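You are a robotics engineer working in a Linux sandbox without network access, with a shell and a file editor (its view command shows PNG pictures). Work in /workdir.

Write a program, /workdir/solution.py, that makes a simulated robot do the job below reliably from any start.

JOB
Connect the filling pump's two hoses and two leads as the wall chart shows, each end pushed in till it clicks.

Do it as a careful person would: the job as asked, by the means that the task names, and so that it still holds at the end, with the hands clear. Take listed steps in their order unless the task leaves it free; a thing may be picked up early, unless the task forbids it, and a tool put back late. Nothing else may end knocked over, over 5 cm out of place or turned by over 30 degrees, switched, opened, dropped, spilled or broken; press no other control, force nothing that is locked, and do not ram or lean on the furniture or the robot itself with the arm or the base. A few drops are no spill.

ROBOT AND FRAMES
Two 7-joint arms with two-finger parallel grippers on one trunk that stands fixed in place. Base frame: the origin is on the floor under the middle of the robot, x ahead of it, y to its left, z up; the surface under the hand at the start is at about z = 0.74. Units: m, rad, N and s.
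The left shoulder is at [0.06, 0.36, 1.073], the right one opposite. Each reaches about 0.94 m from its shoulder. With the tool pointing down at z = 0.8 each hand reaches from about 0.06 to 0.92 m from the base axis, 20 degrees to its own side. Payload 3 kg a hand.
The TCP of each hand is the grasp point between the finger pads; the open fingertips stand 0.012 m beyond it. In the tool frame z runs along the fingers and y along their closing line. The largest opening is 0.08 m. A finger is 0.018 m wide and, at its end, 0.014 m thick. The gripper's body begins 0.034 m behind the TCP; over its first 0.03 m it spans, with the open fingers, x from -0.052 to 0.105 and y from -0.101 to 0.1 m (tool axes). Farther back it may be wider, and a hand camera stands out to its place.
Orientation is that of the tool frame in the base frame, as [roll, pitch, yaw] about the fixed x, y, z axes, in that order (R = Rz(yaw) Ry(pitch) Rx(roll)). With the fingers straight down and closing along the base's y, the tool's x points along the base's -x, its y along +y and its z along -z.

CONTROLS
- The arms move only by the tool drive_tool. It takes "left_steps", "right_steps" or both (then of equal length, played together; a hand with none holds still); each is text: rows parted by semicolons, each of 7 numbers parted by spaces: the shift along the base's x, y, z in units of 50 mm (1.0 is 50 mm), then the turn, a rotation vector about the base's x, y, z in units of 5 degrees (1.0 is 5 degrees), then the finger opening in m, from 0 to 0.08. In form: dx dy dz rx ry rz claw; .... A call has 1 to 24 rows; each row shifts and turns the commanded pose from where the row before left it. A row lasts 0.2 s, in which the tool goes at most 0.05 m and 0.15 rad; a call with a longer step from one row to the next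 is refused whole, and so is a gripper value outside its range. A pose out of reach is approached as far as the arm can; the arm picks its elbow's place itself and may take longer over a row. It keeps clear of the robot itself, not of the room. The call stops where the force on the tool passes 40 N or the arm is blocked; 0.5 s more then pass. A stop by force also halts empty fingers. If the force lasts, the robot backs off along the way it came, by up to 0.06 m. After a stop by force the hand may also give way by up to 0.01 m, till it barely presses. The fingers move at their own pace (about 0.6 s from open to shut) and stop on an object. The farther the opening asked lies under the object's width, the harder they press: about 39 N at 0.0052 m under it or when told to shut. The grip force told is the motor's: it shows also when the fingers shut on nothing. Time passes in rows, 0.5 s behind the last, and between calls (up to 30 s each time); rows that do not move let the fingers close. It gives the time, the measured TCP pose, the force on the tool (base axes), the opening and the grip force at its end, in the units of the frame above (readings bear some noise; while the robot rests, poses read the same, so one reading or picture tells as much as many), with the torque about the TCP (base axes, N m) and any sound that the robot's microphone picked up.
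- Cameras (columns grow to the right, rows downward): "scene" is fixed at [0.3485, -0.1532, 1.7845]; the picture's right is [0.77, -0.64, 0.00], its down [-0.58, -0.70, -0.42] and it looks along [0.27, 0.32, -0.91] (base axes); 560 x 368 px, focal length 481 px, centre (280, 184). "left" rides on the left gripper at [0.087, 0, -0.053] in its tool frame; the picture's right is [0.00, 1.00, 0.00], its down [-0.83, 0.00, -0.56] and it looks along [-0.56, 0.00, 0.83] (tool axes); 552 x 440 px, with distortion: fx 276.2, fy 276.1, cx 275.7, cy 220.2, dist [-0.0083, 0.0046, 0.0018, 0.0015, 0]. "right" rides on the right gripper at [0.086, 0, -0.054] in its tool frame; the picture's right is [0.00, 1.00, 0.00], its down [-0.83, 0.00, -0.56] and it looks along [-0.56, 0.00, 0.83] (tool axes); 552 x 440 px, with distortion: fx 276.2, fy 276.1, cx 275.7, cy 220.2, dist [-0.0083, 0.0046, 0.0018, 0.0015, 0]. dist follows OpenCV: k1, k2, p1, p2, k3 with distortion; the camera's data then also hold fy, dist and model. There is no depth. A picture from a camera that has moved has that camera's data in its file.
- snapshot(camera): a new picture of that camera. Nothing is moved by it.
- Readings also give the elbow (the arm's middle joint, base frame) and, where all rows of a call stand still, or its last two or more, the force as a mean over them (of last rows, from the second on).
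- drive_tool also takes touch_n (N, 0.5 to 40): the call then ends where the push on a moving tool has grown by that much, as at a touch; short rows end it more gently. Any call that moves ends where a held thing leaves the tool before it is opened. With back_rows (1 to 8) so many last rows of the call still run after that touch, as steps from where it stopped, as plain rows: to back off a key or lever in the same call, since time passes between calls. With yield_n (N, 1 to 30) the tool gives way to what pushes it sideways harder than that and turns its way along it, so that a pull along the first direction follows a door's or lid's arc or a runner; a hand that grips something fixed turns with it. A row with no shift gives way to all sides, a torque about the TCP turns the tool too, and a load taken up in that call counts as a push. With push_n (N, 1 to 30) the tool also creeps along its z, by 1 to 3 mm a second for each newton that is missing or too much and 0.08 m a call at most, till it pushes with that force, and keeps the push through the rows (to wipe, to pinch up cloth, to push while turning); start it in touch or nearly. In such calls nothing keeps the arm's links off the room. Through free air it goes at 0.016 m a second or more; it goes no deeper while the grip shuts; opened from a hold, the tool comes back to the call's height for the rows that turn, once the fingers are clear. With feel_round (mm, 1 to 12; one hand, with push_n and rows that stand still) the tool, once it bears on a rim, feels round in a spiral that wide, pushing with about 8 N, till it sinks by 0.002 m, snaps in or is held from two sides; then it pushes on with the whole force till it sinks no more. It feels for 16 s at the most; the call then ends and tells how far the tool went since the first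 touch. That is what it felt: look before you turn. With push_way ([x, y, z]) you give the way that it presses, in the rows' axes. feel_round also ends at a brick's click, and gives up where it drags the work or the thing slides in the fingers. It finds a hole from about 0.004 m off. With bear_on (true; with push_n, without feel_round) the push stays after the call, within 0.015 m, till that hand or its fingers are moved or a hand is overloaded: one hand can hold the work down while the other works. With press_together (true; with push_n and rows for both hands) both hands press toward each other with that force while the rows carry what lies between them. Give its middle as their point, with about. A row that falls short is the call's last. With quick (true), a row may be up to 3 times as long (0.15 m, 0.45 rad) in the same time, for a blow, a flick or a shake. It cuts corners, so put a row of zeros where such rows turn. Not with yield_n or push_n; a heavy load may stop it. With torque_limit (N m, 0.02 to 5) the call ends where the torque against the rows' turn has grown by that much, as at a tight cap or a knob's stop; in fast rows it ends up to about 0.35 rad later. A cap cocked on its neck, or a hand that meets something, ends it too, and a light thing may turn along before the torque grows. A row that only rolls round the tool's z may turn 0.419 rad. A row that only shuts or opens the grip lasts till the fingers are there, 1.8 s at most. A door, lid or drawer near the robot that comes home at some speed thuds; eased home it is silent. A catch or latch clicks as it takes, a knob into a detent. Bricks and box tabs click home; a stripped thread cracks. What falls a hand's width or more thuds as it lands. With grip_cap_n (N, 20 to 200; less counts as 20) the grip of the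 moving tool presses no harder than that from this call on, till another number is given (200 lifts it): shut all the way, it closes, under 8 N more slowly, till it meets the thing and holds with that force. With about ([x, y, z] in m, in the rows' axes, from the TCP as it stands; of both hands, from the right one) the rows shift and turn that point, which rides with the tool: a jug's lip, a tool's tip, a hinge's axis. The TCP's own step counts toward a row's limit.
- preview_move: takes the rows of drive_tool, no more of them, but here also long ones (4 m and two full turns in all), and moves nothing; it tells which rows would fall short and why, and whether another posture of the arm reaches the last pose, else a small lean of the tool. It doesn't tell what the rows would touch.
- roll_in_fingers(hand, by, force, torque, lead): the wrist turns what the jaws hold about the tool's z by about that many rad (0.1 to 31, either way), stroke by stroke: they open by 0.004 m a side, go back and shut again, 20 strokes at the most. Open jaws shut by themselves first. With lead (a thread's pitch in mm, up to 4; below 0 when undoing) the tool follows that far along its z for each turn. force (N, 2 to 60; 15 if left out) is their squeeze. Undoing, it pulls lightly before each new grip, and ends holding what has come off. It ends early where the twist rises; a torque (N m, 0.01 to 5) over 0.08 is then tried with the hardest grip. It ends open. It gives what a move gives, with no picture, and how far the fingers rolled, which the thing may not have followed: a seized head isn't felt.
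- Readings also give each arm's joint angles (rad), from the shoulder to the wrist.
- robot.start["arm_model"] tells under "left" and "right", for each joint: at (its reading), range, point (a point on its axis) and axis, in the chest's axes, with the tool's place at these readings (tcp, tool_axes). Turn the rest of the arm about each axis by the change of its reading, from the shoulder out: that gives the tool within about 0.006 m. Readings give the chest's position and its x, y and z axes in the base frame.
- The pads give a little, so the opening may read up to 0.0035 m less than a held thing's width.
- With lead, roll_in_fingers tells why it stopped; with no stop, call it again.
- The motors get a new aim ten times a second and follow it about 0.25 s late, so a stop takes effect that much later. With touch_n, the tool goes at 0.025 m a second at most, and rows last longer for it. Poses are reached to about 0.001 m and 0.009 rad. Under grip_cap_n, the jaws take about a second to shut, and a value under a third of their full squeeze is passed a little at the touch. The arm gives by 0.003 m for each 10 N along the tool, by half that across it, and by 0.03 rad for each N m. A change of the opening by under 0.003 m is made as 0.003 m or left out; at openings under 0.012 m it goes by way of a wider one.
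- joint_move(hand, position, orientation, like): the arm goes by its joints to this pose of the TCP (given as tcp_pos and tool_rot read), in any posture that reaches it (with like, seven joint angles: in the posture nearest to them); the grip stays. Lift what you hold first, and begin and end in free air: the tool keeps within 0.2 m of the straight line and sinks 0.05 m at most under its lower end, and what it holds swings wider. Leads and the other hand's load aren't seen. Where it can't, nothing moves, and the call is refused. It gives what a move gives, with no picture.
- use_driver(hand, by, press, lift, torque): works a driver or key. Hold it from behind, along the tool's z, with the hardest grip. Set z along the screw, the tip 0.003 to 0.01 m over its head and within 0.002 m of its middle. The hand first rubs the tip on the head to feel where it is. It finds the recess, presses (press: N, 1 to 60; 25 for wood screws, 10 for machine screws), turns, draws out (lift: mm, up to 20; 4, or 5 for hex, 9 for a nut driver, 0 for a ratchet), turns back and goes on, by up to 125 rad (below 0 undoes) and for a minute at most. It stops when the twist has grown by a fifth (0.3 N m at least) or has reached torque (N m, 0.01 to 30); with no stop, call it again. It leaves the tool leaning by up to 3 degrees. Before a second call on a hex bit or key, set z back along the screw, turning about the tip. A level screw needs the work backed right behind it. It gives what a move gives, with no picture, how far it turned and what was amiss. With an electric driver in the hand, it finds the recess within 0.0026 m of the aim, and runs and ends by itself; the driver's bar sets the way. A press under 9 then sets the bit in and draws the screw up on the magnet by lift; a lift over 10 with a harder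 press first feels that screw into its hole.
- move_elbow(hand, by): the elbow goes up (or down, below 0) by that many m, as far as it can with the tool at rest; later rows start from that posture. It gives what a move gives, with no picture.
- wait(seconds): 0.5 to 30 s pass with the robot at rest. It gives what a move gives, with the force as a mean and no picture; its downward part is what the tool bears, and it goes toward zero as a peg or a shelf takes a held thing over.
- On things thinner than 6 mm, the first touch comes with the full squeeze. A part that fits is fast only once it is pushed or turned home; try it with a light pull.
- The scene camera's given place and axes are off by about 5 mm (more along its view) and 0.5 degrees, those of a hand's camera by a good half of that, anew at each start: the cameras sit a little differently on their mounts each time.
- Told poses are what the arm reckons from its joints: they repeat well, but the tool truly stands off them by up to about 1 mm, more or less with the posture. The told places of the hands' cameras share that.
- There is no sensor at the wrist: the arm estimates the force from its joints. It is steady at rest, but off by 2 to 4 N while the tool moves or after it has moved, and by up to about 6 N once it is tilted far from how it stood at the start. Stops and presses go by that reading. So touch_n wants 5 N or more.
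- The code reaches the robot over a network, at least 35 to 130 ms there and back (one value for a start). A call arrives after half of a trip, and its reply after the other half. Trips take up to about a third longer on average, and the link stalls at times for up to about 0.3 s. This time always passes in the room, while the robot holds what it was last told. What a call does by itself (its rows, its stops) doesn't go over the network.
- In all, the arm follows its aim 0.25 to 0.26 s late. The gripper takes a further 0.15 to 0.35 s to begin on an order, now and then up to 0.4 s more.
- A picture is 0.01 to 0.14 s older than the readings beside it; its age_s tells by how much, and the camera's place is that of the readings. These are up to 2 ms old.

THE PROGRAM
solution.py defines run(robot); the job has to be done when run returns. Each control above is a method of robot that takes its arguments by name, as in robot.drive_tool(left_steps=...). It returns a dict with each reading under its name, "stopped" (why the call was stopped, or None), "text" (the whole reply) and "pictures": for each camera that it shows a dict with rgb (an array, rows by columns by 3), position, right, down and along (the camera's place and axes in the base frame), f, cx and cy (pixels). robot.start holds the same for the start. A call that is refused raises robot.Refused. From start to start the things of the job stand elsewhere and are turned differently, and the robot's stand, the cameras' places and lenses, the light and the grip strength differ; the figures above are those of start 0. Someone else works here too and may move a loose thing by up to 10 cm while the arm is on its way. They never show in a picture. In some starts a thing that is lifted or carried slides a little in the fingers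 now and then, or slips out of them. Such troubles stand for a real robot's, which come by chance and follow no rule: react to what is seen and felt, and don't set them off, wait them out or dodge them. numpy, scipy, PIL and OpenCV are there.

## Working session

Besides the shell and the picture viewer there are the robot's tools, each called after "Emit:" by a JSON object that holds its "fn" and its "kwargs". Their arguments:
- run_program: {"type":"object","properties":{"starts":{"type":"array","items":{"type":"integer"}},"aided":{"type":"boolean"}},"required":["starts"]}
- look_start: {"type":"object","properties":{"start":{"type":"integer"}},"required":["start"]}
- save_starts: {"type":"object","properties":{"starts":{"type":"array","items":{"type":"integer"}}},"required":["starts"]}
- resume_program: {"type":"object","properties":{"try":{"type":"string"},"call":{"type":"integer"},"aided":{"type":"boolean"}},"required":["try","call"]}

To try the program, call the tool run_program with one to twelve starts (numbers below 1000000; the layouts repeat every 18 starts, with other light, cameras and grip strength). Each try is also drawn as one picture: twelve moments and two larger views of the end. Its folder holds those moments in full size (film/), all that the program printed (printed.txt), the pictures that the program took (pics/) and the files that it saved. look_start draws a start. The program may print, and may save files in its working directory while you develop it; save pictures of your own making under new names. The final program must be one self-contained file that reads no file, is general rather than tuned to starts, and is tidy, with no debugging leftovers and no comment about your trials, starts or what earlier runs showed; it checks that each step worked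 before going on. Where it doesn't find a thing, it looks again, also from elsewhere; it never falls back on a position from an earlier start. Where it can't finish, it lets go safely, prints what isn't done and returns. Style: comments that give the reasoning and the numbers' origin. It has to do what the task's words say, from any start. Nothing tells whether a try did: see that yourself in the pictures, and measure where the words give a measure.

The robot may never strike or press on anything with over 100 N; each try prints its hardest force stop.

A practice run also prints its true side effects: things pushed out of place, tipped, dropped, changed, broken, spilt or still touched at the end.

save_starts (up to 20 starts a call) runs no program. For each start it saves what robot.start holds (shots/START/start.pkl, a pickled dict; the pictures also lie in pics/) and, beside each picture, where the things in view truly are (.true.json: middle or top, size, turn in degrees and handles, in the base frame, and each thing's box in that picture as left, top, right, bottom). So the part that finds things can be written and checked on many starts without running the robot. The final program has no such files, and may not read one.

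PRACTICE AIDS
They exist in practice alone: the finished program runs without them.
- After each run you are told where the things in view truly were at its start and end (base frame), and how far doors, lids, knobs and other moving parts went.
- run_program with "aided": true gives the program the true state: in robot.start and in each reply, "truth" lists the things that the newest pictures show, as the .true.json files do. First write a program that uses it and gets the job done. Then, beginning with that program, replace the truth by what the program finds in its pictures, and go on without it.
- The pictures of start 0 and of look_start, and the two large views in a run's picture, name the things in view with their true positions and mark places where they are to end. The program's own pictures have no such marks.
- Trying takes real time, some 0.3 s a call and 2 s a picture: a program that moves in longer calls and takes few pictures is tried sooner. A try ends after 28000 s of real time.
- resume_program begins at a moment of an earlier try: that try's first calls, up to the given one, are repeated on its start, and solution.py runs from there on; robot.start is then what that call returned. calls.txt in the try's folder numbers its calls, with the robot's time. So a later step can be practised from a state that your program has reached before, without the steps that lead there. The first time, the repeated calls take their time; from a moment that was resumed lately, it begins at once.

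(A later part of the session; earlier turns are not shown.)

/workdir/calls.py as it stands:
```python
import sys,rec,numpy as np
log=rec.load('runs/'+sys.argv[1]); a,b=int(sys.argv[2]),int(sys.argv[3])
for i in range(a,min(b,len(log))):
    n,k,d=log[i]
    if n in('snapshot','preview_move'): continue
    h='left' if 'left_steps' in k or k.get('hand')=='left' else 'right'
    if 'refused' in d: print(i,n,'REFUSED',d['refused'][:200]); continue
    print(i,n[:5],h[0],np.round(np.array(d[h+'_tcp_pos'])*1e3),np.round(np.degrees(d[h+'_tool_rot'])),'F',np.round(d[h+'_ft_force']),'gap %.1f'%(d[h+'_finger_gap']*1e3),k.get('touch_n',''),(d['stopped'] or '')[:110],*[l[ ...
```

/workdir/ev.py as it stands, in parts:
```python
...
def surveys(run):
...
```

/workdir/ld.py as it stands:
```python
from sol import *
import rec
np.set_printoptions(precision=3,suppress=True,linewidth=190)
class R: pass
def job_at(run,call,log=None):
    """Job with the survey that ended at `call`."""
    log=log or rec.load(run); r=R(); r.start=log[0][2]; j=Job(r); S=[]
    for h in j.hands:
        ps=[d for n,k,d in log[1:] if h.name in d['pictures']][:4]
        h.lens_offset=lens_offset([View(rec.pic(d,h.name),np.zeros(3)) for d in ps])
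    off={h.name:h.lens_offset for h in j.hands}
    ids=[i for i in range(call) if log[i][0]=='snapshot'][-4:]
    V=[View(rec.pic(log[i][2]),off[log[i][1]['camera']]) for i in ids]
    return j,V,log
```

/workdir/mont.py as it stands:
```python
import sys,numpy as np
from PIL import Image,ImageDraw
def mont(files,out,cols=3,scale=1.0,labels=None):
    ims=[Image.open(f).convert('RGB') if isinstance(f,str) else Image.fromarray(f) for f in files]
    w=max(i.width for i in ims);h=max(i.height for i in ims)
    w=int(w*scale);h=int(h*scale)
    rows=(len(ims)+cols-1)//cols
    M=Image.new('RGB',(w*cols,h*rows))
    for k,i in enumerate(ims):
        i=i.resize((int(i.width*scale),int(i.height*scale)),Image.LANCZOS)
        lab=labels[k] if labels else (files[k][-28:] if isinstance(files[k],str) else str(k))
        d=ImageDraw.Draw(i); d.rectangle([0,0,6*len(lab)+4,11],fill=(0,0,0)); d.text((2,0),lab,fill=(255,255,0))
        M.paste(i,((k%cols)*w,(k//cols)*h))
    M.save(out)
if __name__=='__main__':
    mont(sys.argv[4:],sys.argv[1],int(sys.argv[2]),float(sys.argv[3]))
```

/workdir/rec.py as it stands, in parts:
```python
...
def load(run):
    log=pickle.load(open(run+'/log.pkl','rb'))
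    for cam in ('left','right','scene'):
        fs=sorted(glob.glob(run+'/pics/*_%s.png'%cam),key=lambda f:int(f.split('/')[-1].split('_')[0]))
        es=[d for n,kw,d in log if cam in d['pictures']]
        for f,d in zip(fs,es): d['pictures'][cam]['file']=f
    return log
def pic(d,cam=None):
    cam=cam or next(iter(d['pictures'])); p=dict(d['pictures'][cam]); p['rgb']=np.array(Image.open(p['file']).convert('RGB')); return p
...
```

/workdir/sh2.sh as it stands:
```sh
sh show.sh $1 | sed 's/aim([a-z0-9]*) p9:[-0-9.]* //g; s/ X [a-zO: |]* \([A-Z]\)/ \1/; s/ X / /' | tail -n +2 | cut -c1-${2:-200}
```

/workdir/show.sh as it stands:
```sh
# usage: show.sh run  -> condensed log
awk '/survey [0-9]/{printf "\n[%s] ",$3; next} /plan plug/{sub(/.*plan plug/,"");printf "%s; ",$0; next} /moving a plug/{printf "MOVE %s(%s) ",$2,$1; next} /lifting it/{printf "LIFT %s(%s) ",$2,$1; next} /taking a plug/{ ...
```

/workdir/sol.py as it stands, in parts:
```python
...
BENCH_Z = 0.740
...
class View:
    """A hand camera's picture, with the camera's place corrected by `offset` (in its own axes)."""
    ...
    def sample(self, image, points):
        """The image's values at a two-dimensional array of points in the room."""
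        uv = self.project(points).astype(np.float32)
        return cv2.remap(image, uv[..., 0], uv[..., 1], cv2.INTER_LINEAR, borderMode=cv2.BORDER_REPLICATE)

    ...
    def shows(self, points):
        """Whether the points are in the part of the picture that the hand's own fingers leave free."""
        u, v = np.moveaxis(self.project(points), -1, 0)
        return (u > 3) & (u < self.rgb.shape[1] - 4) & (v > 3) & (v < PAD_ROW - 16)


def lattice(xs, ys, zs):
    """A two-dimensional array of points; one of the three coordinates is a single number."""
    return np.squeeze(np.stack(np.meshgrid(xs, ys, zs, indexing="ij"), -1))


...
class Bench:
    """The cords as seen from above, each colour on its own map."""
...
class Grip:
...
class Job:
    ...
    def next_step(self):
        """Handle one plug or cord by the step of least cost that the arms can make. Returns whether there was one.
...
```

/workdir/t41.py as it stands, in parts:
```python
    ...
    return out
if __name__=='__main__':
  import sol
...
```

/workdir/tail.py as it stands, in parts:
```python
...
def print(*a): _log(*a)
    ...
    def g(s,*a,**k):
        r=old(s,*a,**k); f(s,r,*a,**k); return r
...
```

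View /workdir/v/d.png

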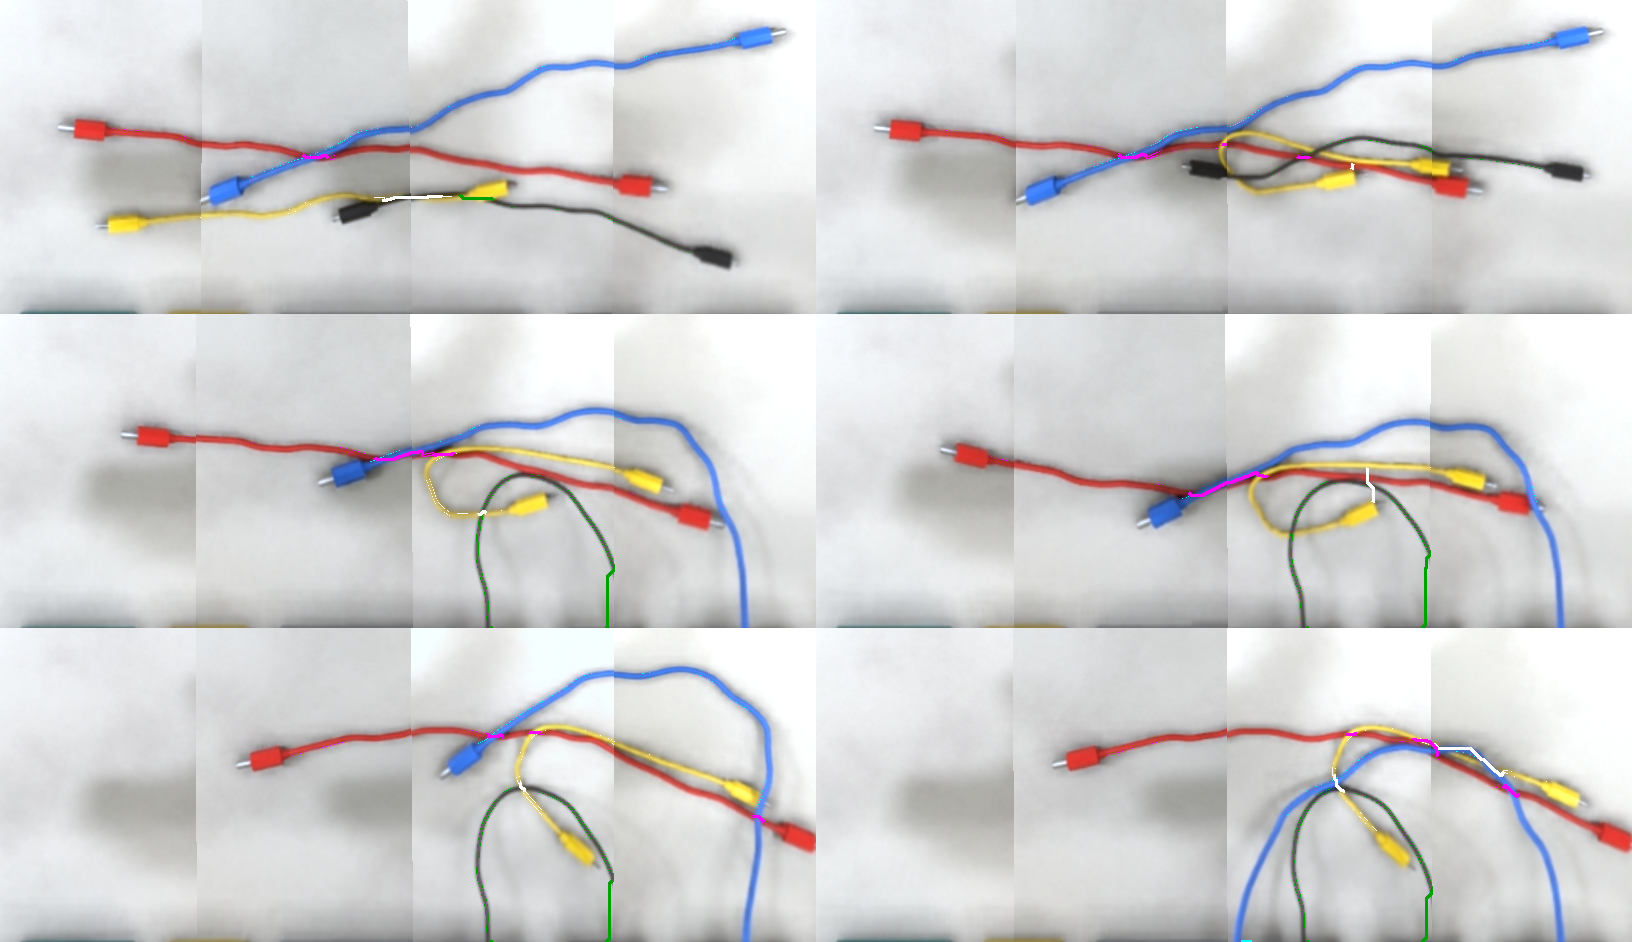

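Emit:
{"fn": "run_program", "kwargs": {"starts": [83,84,85,86,87,88,89,90], "aided": true}}

```text
start 83: the program ran to its end; ended at 890 s after 575 calls; force stops 1, the hardest at 40 N; side effects: none; picture: runs/027_start83/film.png
truly, at the start (base frame, m): blue hose middle [0.456, 0.162, 0.744]; blue coupling middle [0.443, 0.445, 0.748], turned -160.0 degrees; blue coupling middle [0.469, -0.121, 0.748], turned -118.0 degrees; red hose middle [0.531, 0.097, 0.744]; red coupling middle [0.502, 0.378, 0.748], turned -144.0 degrees; red coupling middle [0.561, -0.185, 0.748], turned -11.0 degrees; black lead middle [0.631, 0.17, 0.744]; black plug middle [0.597, 0.354, 0.746], turned 156.0 degrees; black plug middle [0.658, -0.014, 0.746], turned 171.0 degrees; yellow lead middle [0.615, 0.144, 0.743]; yellow plug middle [0.661, 0.329, 0.746], turned 13.0 degrees; yellow plug middle [0.567, -0.042, 0.746], turned 22.0 degrees; yellow switch box middle [0.749, -0.041, 0.787], turned -94.0 degrees; nozzle stand middle [0.759, -0.179, 0.853], turned -95.0 degrees; filling pump middle [0.776, 0.155, 0.817], turned -90.0 degrees
truly, at the end (base frame, m): blue hose middle [0.585, 0.339, 0.764]; blue coupling middle [0.715, 0.485, 0.79], turned -144.0 degrees; blue coupling middle [0.715, 0.184, 0.79], turned 15.0 degrees; red hose middle [0.585, -0.022, 0.764]; red coupling middle [0.715, 0.126, 0.79], turned -173.0 degrees; red coupling middle [0.715, -0.177, 0.79], turned -44.0 degrees; black lead middle [0.616, 0.307, 0.767]; black plug middle [0.712, 0.36, 0.79], turned 96.0 degrees; black plug middle [0.712, 0.242, 0.79], turned 90.0 degrees; yellow lead middle [0.616, 0.028, 0.766]; yellow plug middle [0.714, 0.068, 0.79],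 turned -107.0 degrees; yellow plug middle [0.714, -0.039, 0.79], turned 86.0 degrees; tester spray middle [0.376, -0.652, 0.779], turned -90.0 degrees; yellow cloth middle [0.529, -0.448, 0.758], its own corners [[0.487, -0.51, 0.743], [0.463, -0.384, 0.764], [0.56, -0.472, 0.782], [0.589, -0.573, 0.742]], 27% lying open; white tester jar middle [0.496, -0.682, 0.766], turned -90.0 degrees
clicks 8 takes 8 lifts 2 snags 0 drags 0 hooks 0 moves 4 rocks 1 aims 18 odd 0 cpu 46 []

start 84: the program ran to its end; ended at 795 s after 501 calls; force stops 0; side effects: none; picture: runs/027_start84/film.png
truly, at the start (base frame, m): blue hose middle [0.664, 0.233, 0.745]; blue coupling middle [0.619, 0.512, 0.748], turned -151.0 degrees; blue coupling middle [0.719, -0.045, 0.748], turned 105.0 degrees; red hose middle [0.585, 0.219, 0.744]; red coupling middle [0.557, 0.501, 0.748], turned -139.0 degrees; red coupling middle [0.613, -0.063, 0.748], turned -71.0 degrees; black lead middle [0.617, 0.207, 0.743]; black plug middle [0.549, 0.38, 0.747], turned 125.0 degrees; black plug middle [0.618, 0.023, 0.746], turned 3.0 degrees; yellow lead middle [0.689, 0.024, 0.743]; yellow plug middle [0.69, 0.216, 0.746], turned 27.0 degrees; yellow plug middle [0.685, -0.168, 0.746], turned 42.0 degrees; light switch rocker middle [0.933, 0.25, 1.243], turned to 7.0 degrees (shut -7.0, open 7.0); yellow switch box middle [0.846, -0.041, 0.787], turned -78.0 degrees; nozzle stand middle [0.847, -0.183, 0.853], turned -89.0 degrees
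truly, at the end (base frame, m): blue hose middle [0.687, 0.344, 0.764]; blue coupling middle [0.815, 0.496, 0.79], turned 104.0 degrees; blue coupling middle [0.815, 0.184, 0.79], turned -93.0 degrees; red hose middle [0.686, -0.024, 0.764]; red coupling middle [0.815, 0.126, 0.79], turned 160.0 degrees; red coupling middle [0.815, -0.183, 0.79], turned -12.0 degrees; black lead middle [0.716, 0.31, 0.768]; black plug middle [0.812, 0.368, 0.79], turned 152.0 degrees; black plug middle [0.812, 0.242, 0.79], turned 61.0 degrees; yellow lead middle [0.716, 0.021, 0.765]; yellow plug middle [0.814, 0.068, 0.79], turned -93.0 degrees; yellow plug middle [0.814, -0.042, 0.79], turned 66.0 degrees; tester spray middle [0.476, -0.652, 0.779], turned -90.0 degrees; yellow cloth middle [0.629, -0.448, 0.758], its own corners [[0.588, -0.51, 0.743], [0.563, -0.384, 0.764], [0.66, -0.472, 0.782], [0.689, -0.573, 0.742]], 27% lying open; white tester jar middle [0.596, -0.682, 0.766], turned -90.0 degrees
truly, parts that move: light switch rocker turns from -7 (shut) to 7 (open) degrees: 7 at the start, 7 to 7 on the way, 7 at the end
clicks 8 takes 8 lifts 2 snags 0 drags 0 hooks 0 moves 2 rocks 2 aims 12 odd 0 cpu 38 []

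start 85: the program ran to its end; ended at 906 s after 571 calls; force stops 1, the hardest at 40 N; side effects: none; picture: runs/027_start85/film.png
truly, at the start (base frame, m): blue hose middle [0.453, 0.173, 0.744]; blue coupling middle [0.432, 0.456, 0.748], turned -158.0 degrees; blue coupling middle [0.474, -0.109, 0.748], turned -116.0 degrees; red hose middle [0.503, 0.11, 0.744]; red coupling middle [0.525, 0.392, 0.748], turned 31.0 degrees; red coupling middle [0.491, -0.172, 0.748], turned -60.0 degrees; black lead middle [0.527, 0.268, 0.743]; black plug middle [0.51, 0.457, 0.746], turned -151.0 degrees; black plug middle [0.544, 0.078, 0.746], turned 20.0 degrees; yellow lead middle [0.599, 0.005, 0.743]; yellow plug middle [0.641, 0.193, 0.746], turned 21.0 degrees; yellow plug middle [0.557, -0.182, 0.746], turned 57.0 degrees; light switch rocker middle [0.833, 0.25, 1.243], turned to 7.0 degrees (shut -7.0, open 7.0); power unit middle [0.73, 0.36, 0.785], turned -88.0 degrees; white supply can middle [0.776, 0.49, 0.838], turned -90.0 degrees; nozzle stand middle [0.757, -0.18, 0.853], turned -83.0 degrees
truly, at the end (base frame, m): blue hose middle [0.586, 0.342, 0.764]; blue coupling middle [0.715, 0.49, 0.79], turned -168.0 degrees; blue coupling middle [0.715, 0.184, 0.79], turned 77.0 degrees; red hose middle [0.587, -0.029, 0.768]; red coupling middle [0.715, 0.126, 0.79], turned -90.0 degrees; red coupling middle [0.715, -0.182, 0.79], turned -90.0 degrees; black lead middle [0.613, 0.314, 0.765]; black plug middle [0.702, 0.362, 0.79], turned 9.0 degrees; black plug middle [0.712, 0.242, 0.79], turned 90.0 degrees; yellow lead middle [0.614, 0.023, 0.768]; yellow plug middle [0.714, 0.068, 0.79], turned 90.0 degrees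; yellow plug middle [0.714, -0.031, 0.79], turned 75.0 degrees; tester spray middle [0.376, -0.652, 0.779], turned -90.0 degrees; yellow cloth middle [0.529, -0.448, 0.758], its own corners [[0.488, -0.51, 0.743], [0.463, -0.384, 0.764], [0.56, -0.472, 0.782], [0.589, -0.573, 0.742]], 27% lying open; white tester jar middle [0.496, -0.682, 0.766], turned -90.0 degrees
truly, parts that move: light switch rocker turns from -7 (shut) to 7 (open) degrees: 7 at the start, 7 to 7 on the way, 7 at the end
clicks 8 takes 9 lifts 3 snags 0 drags 0 hooks 0 moves 0 rocks 2 aims 16 odd 1 cpu 39 []

start 86: the program ran to its end; ended at 642 s after 454 calls; force stops 0; side effects: none; picture: runs/027_start86/film.png
truly, at the start (base frame, m): blue hose middle [0.513, 0.129, 0.744]; blue coupling middle [0.515, 0.412, 0.748], turned -78.0 degrees; blue coupling middle [0.489, -0.153, 0.748], turned -69.0 degrees; red hose middle [0.484, 0.151, 0.749]; red coupling middle [0.432, 0.429, 0.748], turned -175.0 degrees; red coupling middle [0.543, -0.126, 0.748], turned 12.0 degrees; black lead middle [0.63, 0.221, 0.743]; black plug middle [0.619, 0.41, 0.746], turned 47.0 degrees; black plug middle [0.641, 0.031, 0.746], turned 46.0 degrees; yellow lead middle [0.587, -0.004, 0.743]; yellow plug middle [0.591, 0.188, 0.746], turned 33.0 degrees; yellow plug middle [0.584, -0.196, 0.746], turned 69.0 degrees; yellow switch box middle [0.776, -0.1, 0.787], turned -90.0 degrees; nozzle stand middle [0.777, -0.222, 0.853], turned -90.0 degrees
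truly, at the end (base frame, m): blue hose middle [0.587, 0.294, 0.764]; blue coupling middle [0.715, 0.445, 0.79], turned -169.0 degrees; blue coupling middle [0.715, 0.134, 0.79], turned 72.0 degrees; red hose middle [0.583, -0.074, 0.768]; red coupling middle [0.715, 0.076, 0.79], turned 90.0 degrees; red coupling middle [0.715, -0.222, 0.79], turned 90.0 degrees; black lead middle [0.615, 0.258, 0.768]; black plug middle [0.712, 0.31, 0.79], turned 126.0 degrees; black plug middle [0.712, 0.192, 0.79], turned 90.0 degrees; yellow lead middle [0.615, -0.035, 0.767]; yellow plug middle [0.714, 0.018, 0.79], turned 139.0 degrees; yellow plug middle [0.714, -0.1, 0.79], turned -76.0 degrees; tester spray middle [0.376, -0.702, 0.779], turned -90.0 degrees; yellow cloth middle [0.529, -0.498, 0.758], its own corners [[0.488, -0.56, 0.743], [0.463, -0.434, 0.764], [0.56, -0.522, 0.782], [0.589, -0.623, 0.742]], 27% lying open; white tester jar middle [0.496, -0.732, 0.766], turned -90.0 degrees; teal balm jar middle [0.531, 0.756, 0.757], turned 170.0 degrees
clicks 8 takes 8 lifts 0 snags 0 drags 0 hooks 0 moves 2 rocks 3 aims 12 odd 0 cpu 32 []

start 87: the program ran to its end; ended at 853 s after 528 calls; force stops 0; side effects: none; picture: runs/027_start87/film.png
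truly, at the start (base frame, m): blue hose middle [0.515, 0.205, 0.744]; blue coupling middle [0.552, 0.485, 0.748], turned -167.0 degrees; blue coupling middle [0.48, -0.076, 0.748], turned -121.0 degrees; red hose middle [0.587, 0.071, 0.744]; red coupling middle [0.576, 0.352, 0.748], turned -160.0 degrees; red coupling middle [0.622, -0.21, 0.748], turned -17.0 degrees; black lead middle [0.617, 0.289, 0.743]; black plug middle [0.645, 0.477, 0.746], turned 31.0 degrees; black plug middle [0.59, 0.101, 0.746], turned 28.0 degrees; yellow lead middle [0.692, 0.06, 0.743]; yellow plug middle [0.71, 0.251, 0.746], turned 28.0 degrees; yellow plug middle [0.673, -0.132, 0.746], turned 64.0 degrees; nozzle stand middle [0.767, -0.174, 0.853], turned -79.0 degrees
truly, at the end (base frame, m): blue hose middle [0.637, 0.343, 0.763]; blue coupling middle [0.765, 0.496, 0.79], turned 151.0 degrees; blue coupling middle [0.765, 0.184, 0.79], turned -32.0 degrees; red hose middle [0.624, -0.027, 0.768]; red coupling middle [0.765, 0.126, 0.79], turned -63.0 degrees; red coupling middle [0.74, -0.179, 0.79], turned -60.0 degrees; black lead middle [0.665, 0.301, 0.767]; black plug middle [0.762, 0.348, 0.79], turned 126.0 degrees; black plug middle [0.762, 0.242, 0.79], turned 61.0 degrees; yellow lead middle [0.666, 0.016, 0.766]; yellow plug middle [0.764, 0.068, 0.79], turned -127.0 degrees; yellow plug middle [0.764, -0.05, 0.79], turned -7.0 degrees; tester spray middle [0.426, -0.652, 0.779], turned -90.0 degrees; yellow cloth middle [0.579, -0.448, 0.758], its own corners [[0.538, -0.51, 0.743], [0.513, -0.384, 0.764], [0.61, -0.472, 0.782], [0.639, -0.573, 0.742]], 27% lying open; white tester jar middle [0.546, -0.682, 0.766], turned -90.0 degrees
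clicks 8 takes 8 lifts 1 snags 0 drags 0 hooks 0 moves 3 rocks 2 aims 14 odd 0 cpu 56 []

start 88: the program ran to its end; ended at 876 s after 560 calls; force stops 0; side effects: none; picture: runs/027_start88/film.png
truly, at the start (base frame, m): blue hose middle [0.461, 0.084, 0.744]; blue coupling middle [0.475, 0.366, 0.748], turned -165.0 degrees; blue coupling middle [0.449, -0.199, 0.748], turned -123.0 degrees; red hose middle [0.505, 0.011, 0.744]; red coupling middle [0.518, 0.293, 0.748], turned -153.0 degrees; red coupling middle [0.492, -0.272, 0.748], turned -19.0 degrees; black lead middle [0.621, 0.286, 0.743]; black plug middle [0.677, 0.467, 0.746], turned 27.0 degrees; black plug middle [0.565, 0.104, 0.746], turned 25.0 degrees; yellow lead middle [0.589, -0.07, 0.743]; yellow plug middle [0.624, 0.119, 0.746], turned 23.0 degrees; yellow plug middle [0.554, -0.258, 0.746], turned 59.0 degrees; nozzle stand middle [0.706, -0.218, 0.853], turned -88.0 degrees; yellow switch box middle [0.76, -0.078, 0.787], turned -92.0 degrees; white supply can middle [0.768, 0.438, 0.838], turned -92.0 degrees; power unit middle [0.749, 0.313, 0.785], turned -92.0 degrees
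truly, at the end (base frame, m): blue hose middle [0.586, 0.29, 0.764]; blue coupling middle [0.715, 0.438, 0.79], turned -173.0 degrees; blue coupling middle [0.715, 0.134, 0.79], turned 0.0 degrees; red hose middle [0.569, -0.071, 0.767]; red coupling middle [0.715, 0.076, 0.79], turned -67.0 degrees; red coupling middle [0.683, -0.219, 0.79], turned -36.0 degrees; black lead middle [0.617, 0.257, 0.766]; black plug middle [0.711, 0.313, 0.791], turned -7.0 degrees; black plug middle [0.712, 0.192, 0.79], turned 90.0 degrees; yellow lead middle [0.614, -0.023, 0.767]; yellow plug middle [0.714, 0.018, 0.79], turned 125.0 degrees; yellow plug middle [0.714, -0.077, 0.79], turned -51.0 degrees; tester spray middle [0.376, -0.702, 0.779], turned -90.0 degrees; yellow cloth middle [0.529, -0.498, 0.758], its own corners [[0.488, -0.56, 0.743], [0.463, -0.434, 0.764], [0.56, -0.522, 0.782], [0.589, -0.623, 0.742]], 27% lying open; white tester jar middle [0.496, -0.732, 0.766], turned -90.0 degrees
truly, parts that move: light switch rocker turns from -7 (shut) to 7 (open) degrees: 7 at the start, 7 to 7 on the way, 7 at the end
clicks 8 takes 8 lifts 2 snags 0 drags 0 hooks 0 moves 1 rocks 2 aims 24 odd 1 cpu 54 []

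start 89: the program ran to its end; ended at 4583 s after 3408 calls; force stops 1, the hardest at 40 N; side effects: none; picture: runs/027_start89/film.png
truly, at the start (base frame, m): blue hose middle [0.482, 0.12, 0.744]; blue coupling middle [0.497, 0.403, 0.748], turned -166.0 degrees; blue coupling middle [0.467, -0.162, 0.748], turned -124.0 degrees; red hose middle [0.533, 0.06, 0.744]; red coupling middle [0.543, 0.343, 0.748], turned -153.0 degrees; red coupling middle [0.524, -0.223, 0.748], turned -19.0 degrees; black lead middle [0.602, 0.283, 0.743]; black plug middle [0.556, 0.467, 0.746], turned 56.0 degrees; black plug middle [0.649, 0.099, 0.746], turned 43.0 degrees; yellow lead middle [0.596, 0.07, 0.743]; yellow plug middle [0.587, 0.262, 0.746], turned 28.0 degrees; yellow plug middle [0.587, -0.122, 0.746], turned 77.0 degrees; yellow switch box middle [0.717, -0.08, 0.787], turned -88.0 degrees; nozzle stand middle [0.759, -0.223, 0.853], turned -84.0 degrees; white supply can middle [0.742, 0.438, 0.838], turned -83.0 degrees; filling pump middle [0.776, 0.105, 0.817], turned -90.0 degrees
truly, at the end (base frame, m): blue hose middle [0.522, 0.341, 0.754]; blue coupling middle [0.715, 0.438, 0.79], turned 128.0 degrees; blue coupling middle [0.533, 0.112, 0.748], turned 31.0 degrees; red hose middle [0.586, -0.093, 0.764]; red coupling middle [0.715, 0.065, 0.79], turned 147.0 degrees; red coupling middle [0.709, -0.249, 0.79], turned -44.0 degrees; black lead middle [0.653, 0.074, 0.746]; black plug middle [0.602, -0.015, 0.752], turned -179.0 degrees; black plug middle [0.6, 0.021, 0.748], turned 123.0 degrees; yellow lead middle [0.634, -0.037, 0.767]; yellow plug middle [0.673, 0.022, 0.746], turned 107.0 degrees; yellow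 plug middle [0.714, -0.131, 0.79], turned -84.0 degrees; tester spray middle [0.376, -0.702, 0.779], turned -90.0 degrees; yellow cloth middle [0.529, -0.498, 0.758], its own corners [[0.488, -0.56, 0.743], [0.463, -0.434, 0.764], [0.56, -0.522, 0.782], [0.589, -0.623, 0.742]], 27% lying open; white tester jar middle [0.496, -0.732, 0.766], turned -90.0 degrees; teal balm jar middle [0.531, 0.756, 0.757], turned 170.0 degrees
clicks 6 takes 32 lifts 1 snags 0 drags 6 hooks 0 moves 27 rocks 9 aims 135 odd 4 cpu 233 ['3408 Stopped: the cords could not be sorted out', '3409 Not done: the blue hose is not in pump IN.']

start 90: the program ran to its end; ended at 953 s after 583 calls; force stops 0; side effects: none; picture: runs/027_start90/film.png
truly, at the start (base frame, m): blue hose middle [0.507, 0.19, 0.745]; blue coupling middle [0.44, 0.464, 0.748], turned -135.0 degrees; blue coupling middle [0.598, -0.078, 0.749], turned 113.0 degrees; red hose middle [0.561, 0.065, 0.744]; red coupling middle [0.589, 0.346, 0.748], turned -135.0 degrees; red coupling middle [0.535, -0.217, 0.748], turned -66.0 degrees; black lead middle [0.619, 0.238, 0.743]; black plug middle [0.662, 0.422, 0.746], turned 165.0 degrees; black plug middle [0.619, 0.052, 0.747], turned 110.0 degrees; yellow lead middle [0.614, 0.009, 0.743]; yellow plug middle [0.593, 0.2, 0.746], turned 57.0 degrees; yellow plug middle [0.631, -0.182, 0.746], turned 24.0 degrees; nozzle stand middle [0.73, -0.221, 0.853], turned -95.0 degrees; light switch rocker middle [0.833, 0.2, 1.243], turned to 7.0 degrees (shut -7.0, open 7.0); yellow switch box middle [0.742, -0.091, 0.787], turned -90.0 degrees
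truly, at the end (base frame, m): blue hose middle [0.587, 0.292, 0.764]; blue coupling middle [0.715, 0.443, 0.79], turned -149.0 degrees; blue coupling middle [0.715, 0.134, 0.79], turned 88.0 degrees; red hose middle [0.579, -0.067, 0.764]; red coupling middle [0.715, 0.076, 0.79], turned 162.0 degrees; red coupling middle [0.705, -0.219, 0.79], turned 154.0 degrees; black lead middle [0.617, 0.262, 0.766]; black plug middle [0.711, 0.309, 0.79], turned 75.0 degrees; black plug middle [0.712, 0.192, 0.79], turned 90.0 degrees; yellow lead middle [0.615, -0.03, 0.767]; yellow plug middle [0.714, 0.018, 0.79], turned 125.0 degrees; yellow plug middle [0.714, -0.091, 0.79], turned -9.0 degrees; tester spray middle [0.376, -0.702, 0.779], turned -90.0 degrees; yellow cloth middle [0.529, -0.498, 0.758], its own corners [[0.488, -0.56, 0.743], [0.463, -0.434, 0.764], [0.56, -0.522, 0.782], [0.589, -0.623, 0.742]], 27% lying open; white tester jar middle [0.496, -0.732, 0.766], turned -90.0 degrees
truly, parts that move: light switch rocker turns from -7 (shut) to 7 (open) degrees: 7 at the start, 7 to 7 on the way, 7 at the end
clicks 8 takes 8 lifts 3 snags 0 drags 0 hooks 0 moves 3 rocks 0 aims 10 odd 0 cpu 52 []
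```

```bash
cd /workdir; sh sh2.sh 027_start89 420 | head -24; python3 mont.py v/d.png 3 0.62 $(ls runs/027_start89/bench*.jpg | head -15)
```

```text
[1] 66 TAKE black DC(66) gy 103 tilt 30 open 27 b0.0 h 15.9 gap 12.2; p24:-28.1CLICK 
[2] 111 MOVE black(111) [661.5 53.7] yaw -73 fit 0.71 raised 0.0 to [596.8 345.5]; gy -28 tilt 26 open 53 b0.0 h 16.1 gap 12.2; 
[3] 142 MOVE black(142) [591.1 345.5] yaw -12 fit 0.71 raised 0.0 to [596.8 375.5]; gy -12 tilt 8 open 26 b0.0 h 13.9 gap 12.2; 
[4] 173 TAKE black POWER(173) gy -41 tilt 30 open 35 b0.0 h 15.9 gap 12.2; 
[5] 220 TAKE black POWER(220) gy -76 tilt 30 open 27 b0.0 h 16.1 gap 12.5; p24:-25.8CLICK 
[6] 254 TAKE yellow SIGNAL(254) gy -93 tilt 30 open 27 b0.0 h 15.8 gap 12.2; p24:-29.8CLICK 
[7] 302 TAKE yellow SWITCH(302) gy 106 tilt 30 open 35 b0.0 h 16.6 gap 11.8; push 0.6871 True; push 0.6899 True; push 0.7069 True; 
[8] 404 The 12 V unit has been dragged forward: sliding it back. push 0.7121 True; push 0.7089 True; push 0.7174 True; push 0.7127 True; push 0.7215 True; 
[9] 498 TAKE yellow SWITCH(498) gy 27 tilt 30 open 27 b0.0 h None gap 27.0; 
[10] 521 TAKE yellow SWITCH(521) gy 43 tilt 30 open 35 b0.0 h None gap 34.6; 
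[11] 544 MOVE yellow(544) [631.1 83.7] yaw 34 fit 0.48 raised 0.0 to [564.9 111.8]; gy 30 tilt 8 open 20 b0.047 h 14.3 gap 2.7; 
[12] 574 TAKE yellow SWITCH(574) gy 52 tilt 30 open 27 b0.0 h None gap 27.4; 
[13] 597 TAKE yellow SWITCH(597) gy 68 tilt 30 open 35 b0.0 h 16.0 gap 12.2; 
[14] 670 The 12 V unit has been dragged forward: sliding it back. push 0.6796 True; push 0.6792 True; push 0.6799 True; 
[15] 851 TAKE yellow SWITCH(851) gy 38 tilt 30 open 27 b0.0 h 16.0 gap 12.2; 867 !! POP 871 !! POP push 0.7218 True; 
[16] 917 The 12 V unit has been dragged forward: sliding it back. push 0.7322 False; 
[17] 966 TAKE blue OUTLET(966) gy 87 tilt 30 open 31 b0.0 h 15.8 gap 16.0; p24:-30.4 rock:-25.1CLICK 
[18] 1004 TAKE blue IN(1004) gy -95 tilt 30 open 31 b0.0 h 15.6 gap 15.6; 
[19] 1100 TAKE blue IN(1100) gy -40 tilt 30 open 31 b0.0 h 16.1 gap 16.0; 
[20] 1194 TAKE blue IN(1194) gy -37 tilt 30 open 31 b0.0 h 16.1 gap 16.0; 
[21] 1287 LIFT red(1287) [543.2 332.9] yaw 86 fit 0.87 raised 0.0 to [461.8 305.5]; gy -94 tilt 8 open 30 b0.0 h 14.3 gap 16.0; 
[22] 1322 TAKE red INLET(1322) gy -88 tilt 30 open 31 b0.0 h 16.0 gap 15.6; p24:-36.0 rock:-27.8CLICK 
[23] 1375 MOVE red(1375) [465.3 200.6] yaw 92 fit 0.72 raised 7.5 to [536.8 165.5]; 
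[24] 1404 TAKE red OUT(1404) gy 89 tilt 30 open 39 b0.0 h 16.2 gap 15.6; p24:-28.3CLICK 
```

View /workdir/v/d.png

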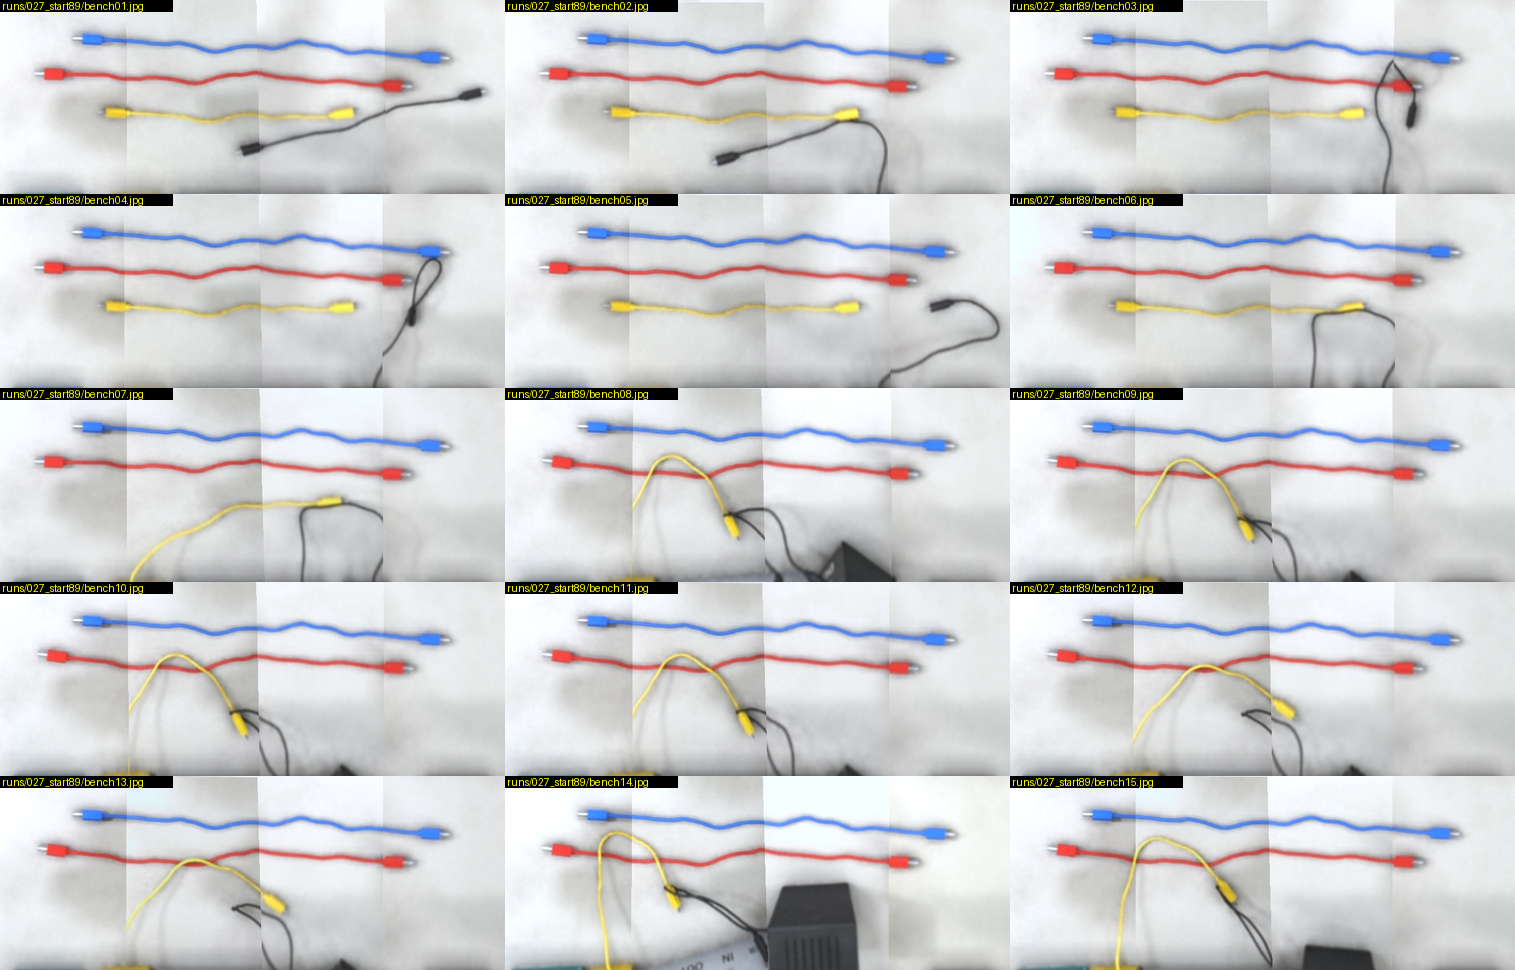

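```bash
cd /workdir && cat > t45.py <<'E'
from ev import *
run=sys.argv[1]; ns=[int(a) for a in sys.argv[2:]]; ims=[]
for n,j,V,T in surveys('runs/'+run):
    if n in ns:
        b=j.bench=Bench(V,j.cords,j.face_x,j.middle_y)
        im=(np.clip(b.rgb[...,::-1]*.8,0,1)*255).astype(np.uint8).copy(); im2=im.copy()
        c=j.cords[0]
        im2[b.maps[c]>.5]=(0,200,0)
        if c in b.routes: im2[tuple(b.routes[c].T)]=(0,0,255)
        ims.append(cv2.resize(np.hstack([im[120:,330:700],im2[120:,330:700]]),None,fx=2,fy=2))
        Job.relocate=lambda s,h,p,g,pl:(print('  reloc',h.name,pl.cord.colour,pl.centre,'behind',g.behind,'raised',g.raised,'skew',round(np.degrees(g.skew)),'to',p[-1][0]),True)[1]
        Job.connect=lambda s,h,p,g,pl:print('  connect',h.name,pl.cord.colour,pl.centre,np.degrees(pl.yaw),np.degrees(g.yaw),g.opening)
        print(n); j.next_step()
    if n>=max(ns): break
cv2.imwrite('v/d.png',np.vstack(ims))
E
python3 t45.py 027_start89 6 7 13; sed -n '/survey 7$/,/survey 8$/p' runs/027_start89/dev.txt | cut -c1-200 | head -30
```

```text
6
  connect right yellow [ 0.588 -0.116  0.746] 267.6563349774392 -92.34366502256078 0.026999999999999996
7
yellow lead: moving a plug to a free spot
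  reloc left yellow [0.587 0.228 0.746] behind 0.0 raised 0.0 skew 0 to [0.587 0.12  0.753]
13
  connect left yellow [0.61  0.141 0.746] 52.918364813840704 52.9183648138407 0.026999999999999996
 302 survey 7
 302 X 
 302 yellow lead: taking a plug to pump SWITCH
 314    grip l [589.6 221.8 754.9] yaw 106 tilt 30 open 35 behind 0.0 height 16.6 z 756.7 gap 11.8
 315    grasp l yaw 91 fit 0.47 front [ 27.5   0.  -10.6] gap 11.8 err along/side/z [-1.4 -6.1 -1. ] tilt 91 z 7 -> 91 z 7
 350 push pump 0.6865 -> 0.6871 True
 368 push pump 0.6871 -> 0.6899 True
 386 push pump 0.6899 -> 0.7069 True
 404 survey 8
```

View /workdir/v/d.png

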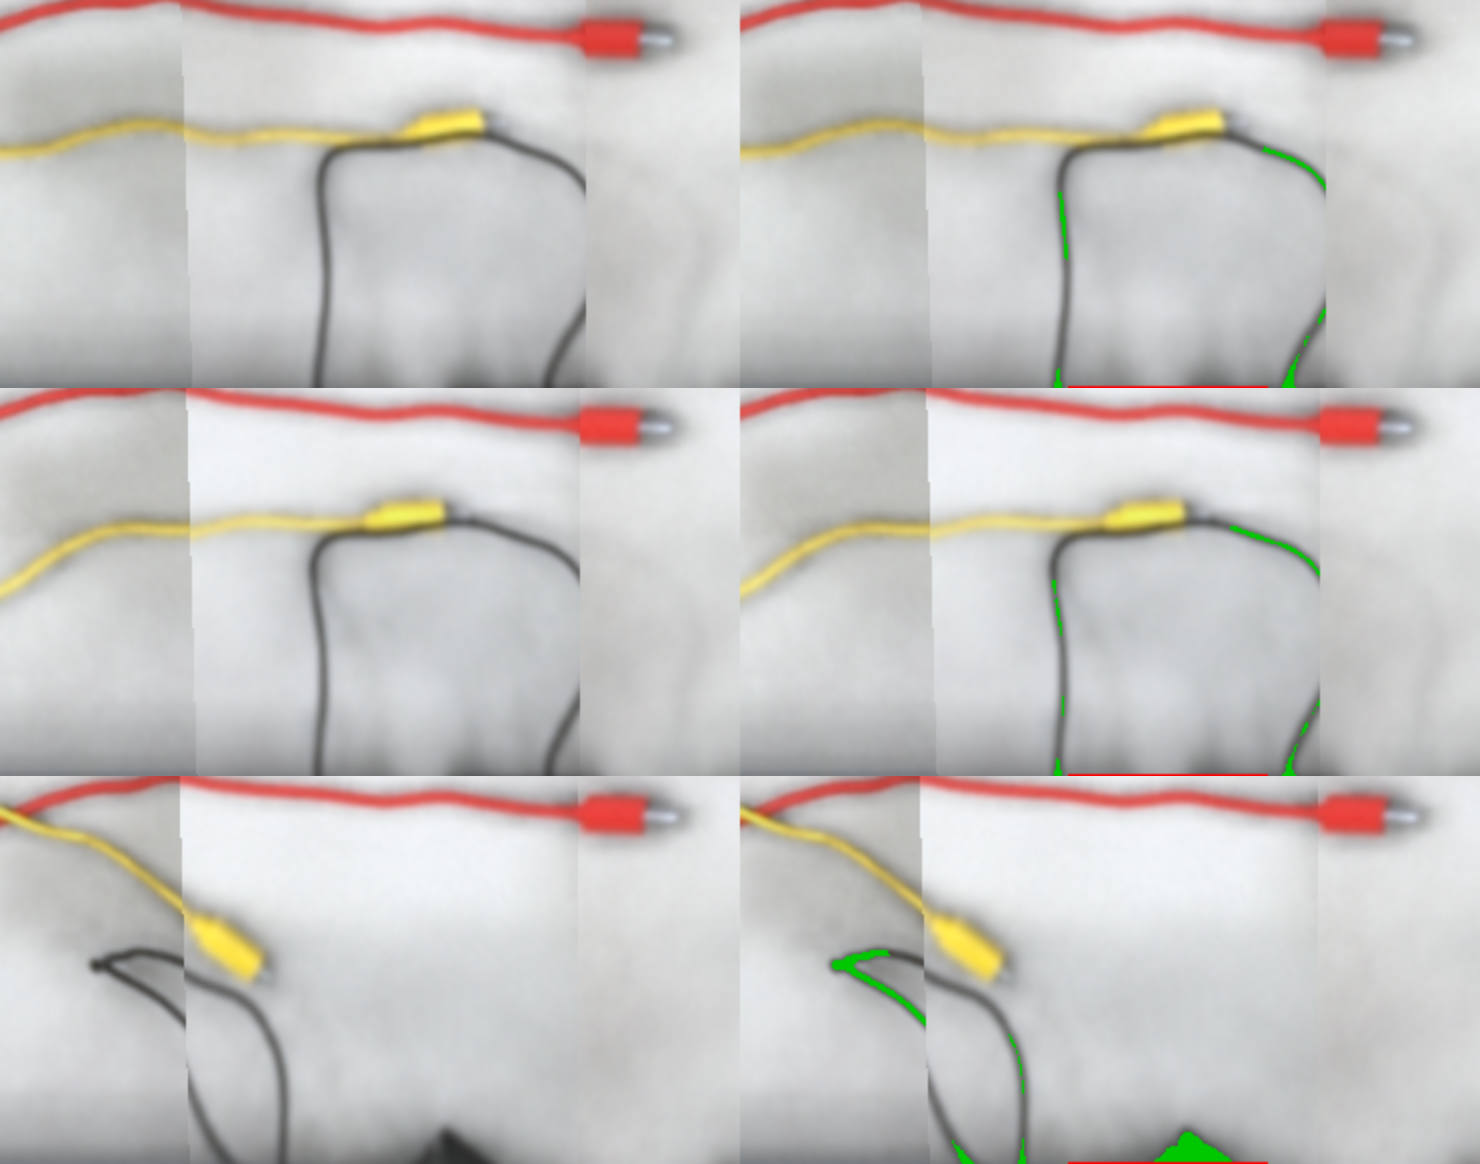

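```bash
cd /workdir && cat rec.py | head -40; python3 calls.py 027_start89 303 316 | cut -c1-170
```

```text
# development only: records every reply so that perception can be replayed offline
import pickle,glob,numpy as np
from PIL import Image
class Rec:
    def __init__(s,robot):
        s._r=robot; s.start=robot.start; s.Refused=robot.Refused; s.log=[]; s.truth={}; s._add('start',{},robot.start)
    def _add(s,n,kw,r):
        d={k:v for k,v in r.items() if k!='pictures'}
        d['pictures']={c:{k:v for k,v in p.items() if k!='rgb'} for c,p in r.get('pictures',{}).items()}
        s.log.append((n,kw,d))
        for nm in {t['name'] for t in r.get('truth',[])}: s.truth[nm]=[t for t in r['truth'] if t['name']==nm]
    def save(s): pickle.dump(s.log,open('log.pkl','wb'))
    def __getattr__(s,n):
        f=getattr(s._r,n)
        def g(**kw):
            try: r=f(**kw)
            except s.Refused as e:
                s.log.append((n,kw,{'refused':str(e),'pictures':{}})); raise
            s._add(n,kw,r); return r
        return g
def load(run):
    log=pickle.load(open(run+'/log.pkl','rb'))
    for cam in ('left','right','scene'):
        fs=sorted(glob.glob(run+'/pics/*_%s.png'%cam),key=lambda f:int(f.split('/')[-1].split('_')[0]))
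        es=[d for n,kw,d in log if cam in d['pictures']]
        for f,d in zip(fs,es): d['pictures'][cam]['file']=f
    return log
def pic(d,cam=None):
    cam=cam or next(iter(d['pictures'])); p=dict(d['pictures'][cam]); p['rgb']=np.array(Image.open(p['file']).convert('RGB')); return p
class Replay:
    class Refused(Exception): pass
    def __init__(s,run):
        s.log=load(run); s.i=0; s.start=s._out(s.log[0][2])
    def _out(s,d):
        d=dict(d); d['pictures']={c:pic(d,c) for c in d['pictures']}; return d
    def __getattr__(s,n):
        def g(**kw):
            s.i+=1; m,k,d=s.log[s.i]
            assert m==n,('diverged',s.i,m,n)
            if 'refused' in d: raise s.Refused(d['refused'])
303 joint l [ 562.  217. 1010.] [180.  30. -63.] F [ 0.  1. -1.] gap 80.2  
304 drive l [590. 216. 884.] [-180.   30.  -63.] F [-0.  1.  1.] gap 35.0  
306 drive l [590. 216. 835.] [-180.   30.  -63.] F [ 1.  2. -1.] gap 35.0  
308 drive l [590. 217. 795.] [180.  30. -63.] F [ 1.  2. -1.] gap 35.0  
310 drive l [590. 222. 766.] [180.  30. -74.] F [-1.  1. -1.] gap 35.0 6 
311 drive l [590. 221. 755.] [180.  30. -73.] F [-1.  1. -0.] gap 34.6 5 stopped in row 9 (left hand): the force on the tool changed by as much as was asked; the commande
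312 drive l [590. 221. 756.] [180.  30. -73.] F [-0.  1.  1.] gap 35.0  
313 drive l [590. 221. 757.] [180.  30. -73.] F [0. 2. 1.] gap 11.8  
315 drive l [590. 222. 814.] [180.  30. -74.] F [ 0.  1. -1.] gap 11.8  
```

```bash
cd /workdir && cat > t46.py <<'E'
# rectified hover pictures round each grip
from ld import *
import sys,re,glob,pickle
def hovers(run):
    log=rec.load(run); j=None; col=None
    for l in open(run+'/dev.txt'):
        m=re.match(r' *(\d+) (\w+) (lead|hose): (taking|moving|lifting)',l)
        if m: col=m.group(2); c0=int(m.group(1)); kind=m.group(4)
        m=re.match(r' *(\d+) +grip (\w) \[(.*?)\] yaw (\S+) tilt (\S+) open (\S+) behind (\S+) height (\S+) z \S+ gap (\S+)',l)
        if m:
            c=int(m.group(1))
            if j is None: j,_,_=job_at(run,c,log); off={h.name:h.lens_offset for h in j.hands}
            ids=[i for i in range(c0,c) if log[i][0]=='snapshot' and log[i][1]['camera']!='scene'][:3]
            V=[View(rec.pic(log[i][2]),off[log[i][1]['camera']]) for i in ids]
            g=Grip(np.array(m.group(3).split(),float)/1e3,np.radians(float(m.group(4))),np.radians(float(m.group(5))),float(m.group(6))/1e3,float(m.group(7)))
            yield c,col,kind,g,V,float(m.group(9))
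def rect(v,g,z=BENCH_Z+.003):
    P=np.append(g.place[:2],z)+lattice(np.arange(.03,-.03,-.0005),np.arange(.04,-.04,-.0005),0)@Rotation.from_euler('Z',g.yaw).as_matrix().T
    im=v.sample(v.rgb,P); sh=v.shows(P)
    return im/np.percentile(im[sh] if sh.any() else im.reshape(-1,3),70,0),sh
if __name__=='__main__':
  ims=[]
  for run in sys.argv[2:]:
    for k,(c,col,kind,g,V,gap) in enumerate(hovers('runs/'+run)):
        if k>=int(sys.argv[1]): break
        row=[]
        for v in V:
            im,sh=rect(v,g); im=(np.clip(im[...,::-1]*.8,0,1)*255).astype(np.uint8).copy(); im[~sh]//=2
            o=int(g.opening/2/.0005); cv2.rectangle(im,(80-o,60-24),(80+o,60+20),(0,200,0)); row.append(im)
        im=np.hstack(row); cv2.putText(im,'%s %d %s %.1f'%(run[-2:],c,kind[:4],gap),(2,12),0,.4,(255,0,255)); ims.append(im)
  while len(ims)%3: ims.append(ims[-1]*0)
  cv2.imwrite('v/d.png',np.vstack([np.hstack(ims[i:i+3]) for i in range(0,len(ims),3)]))
E
python3 t46.py 15 027_start89 027_start87
```

```text
(no output)
```

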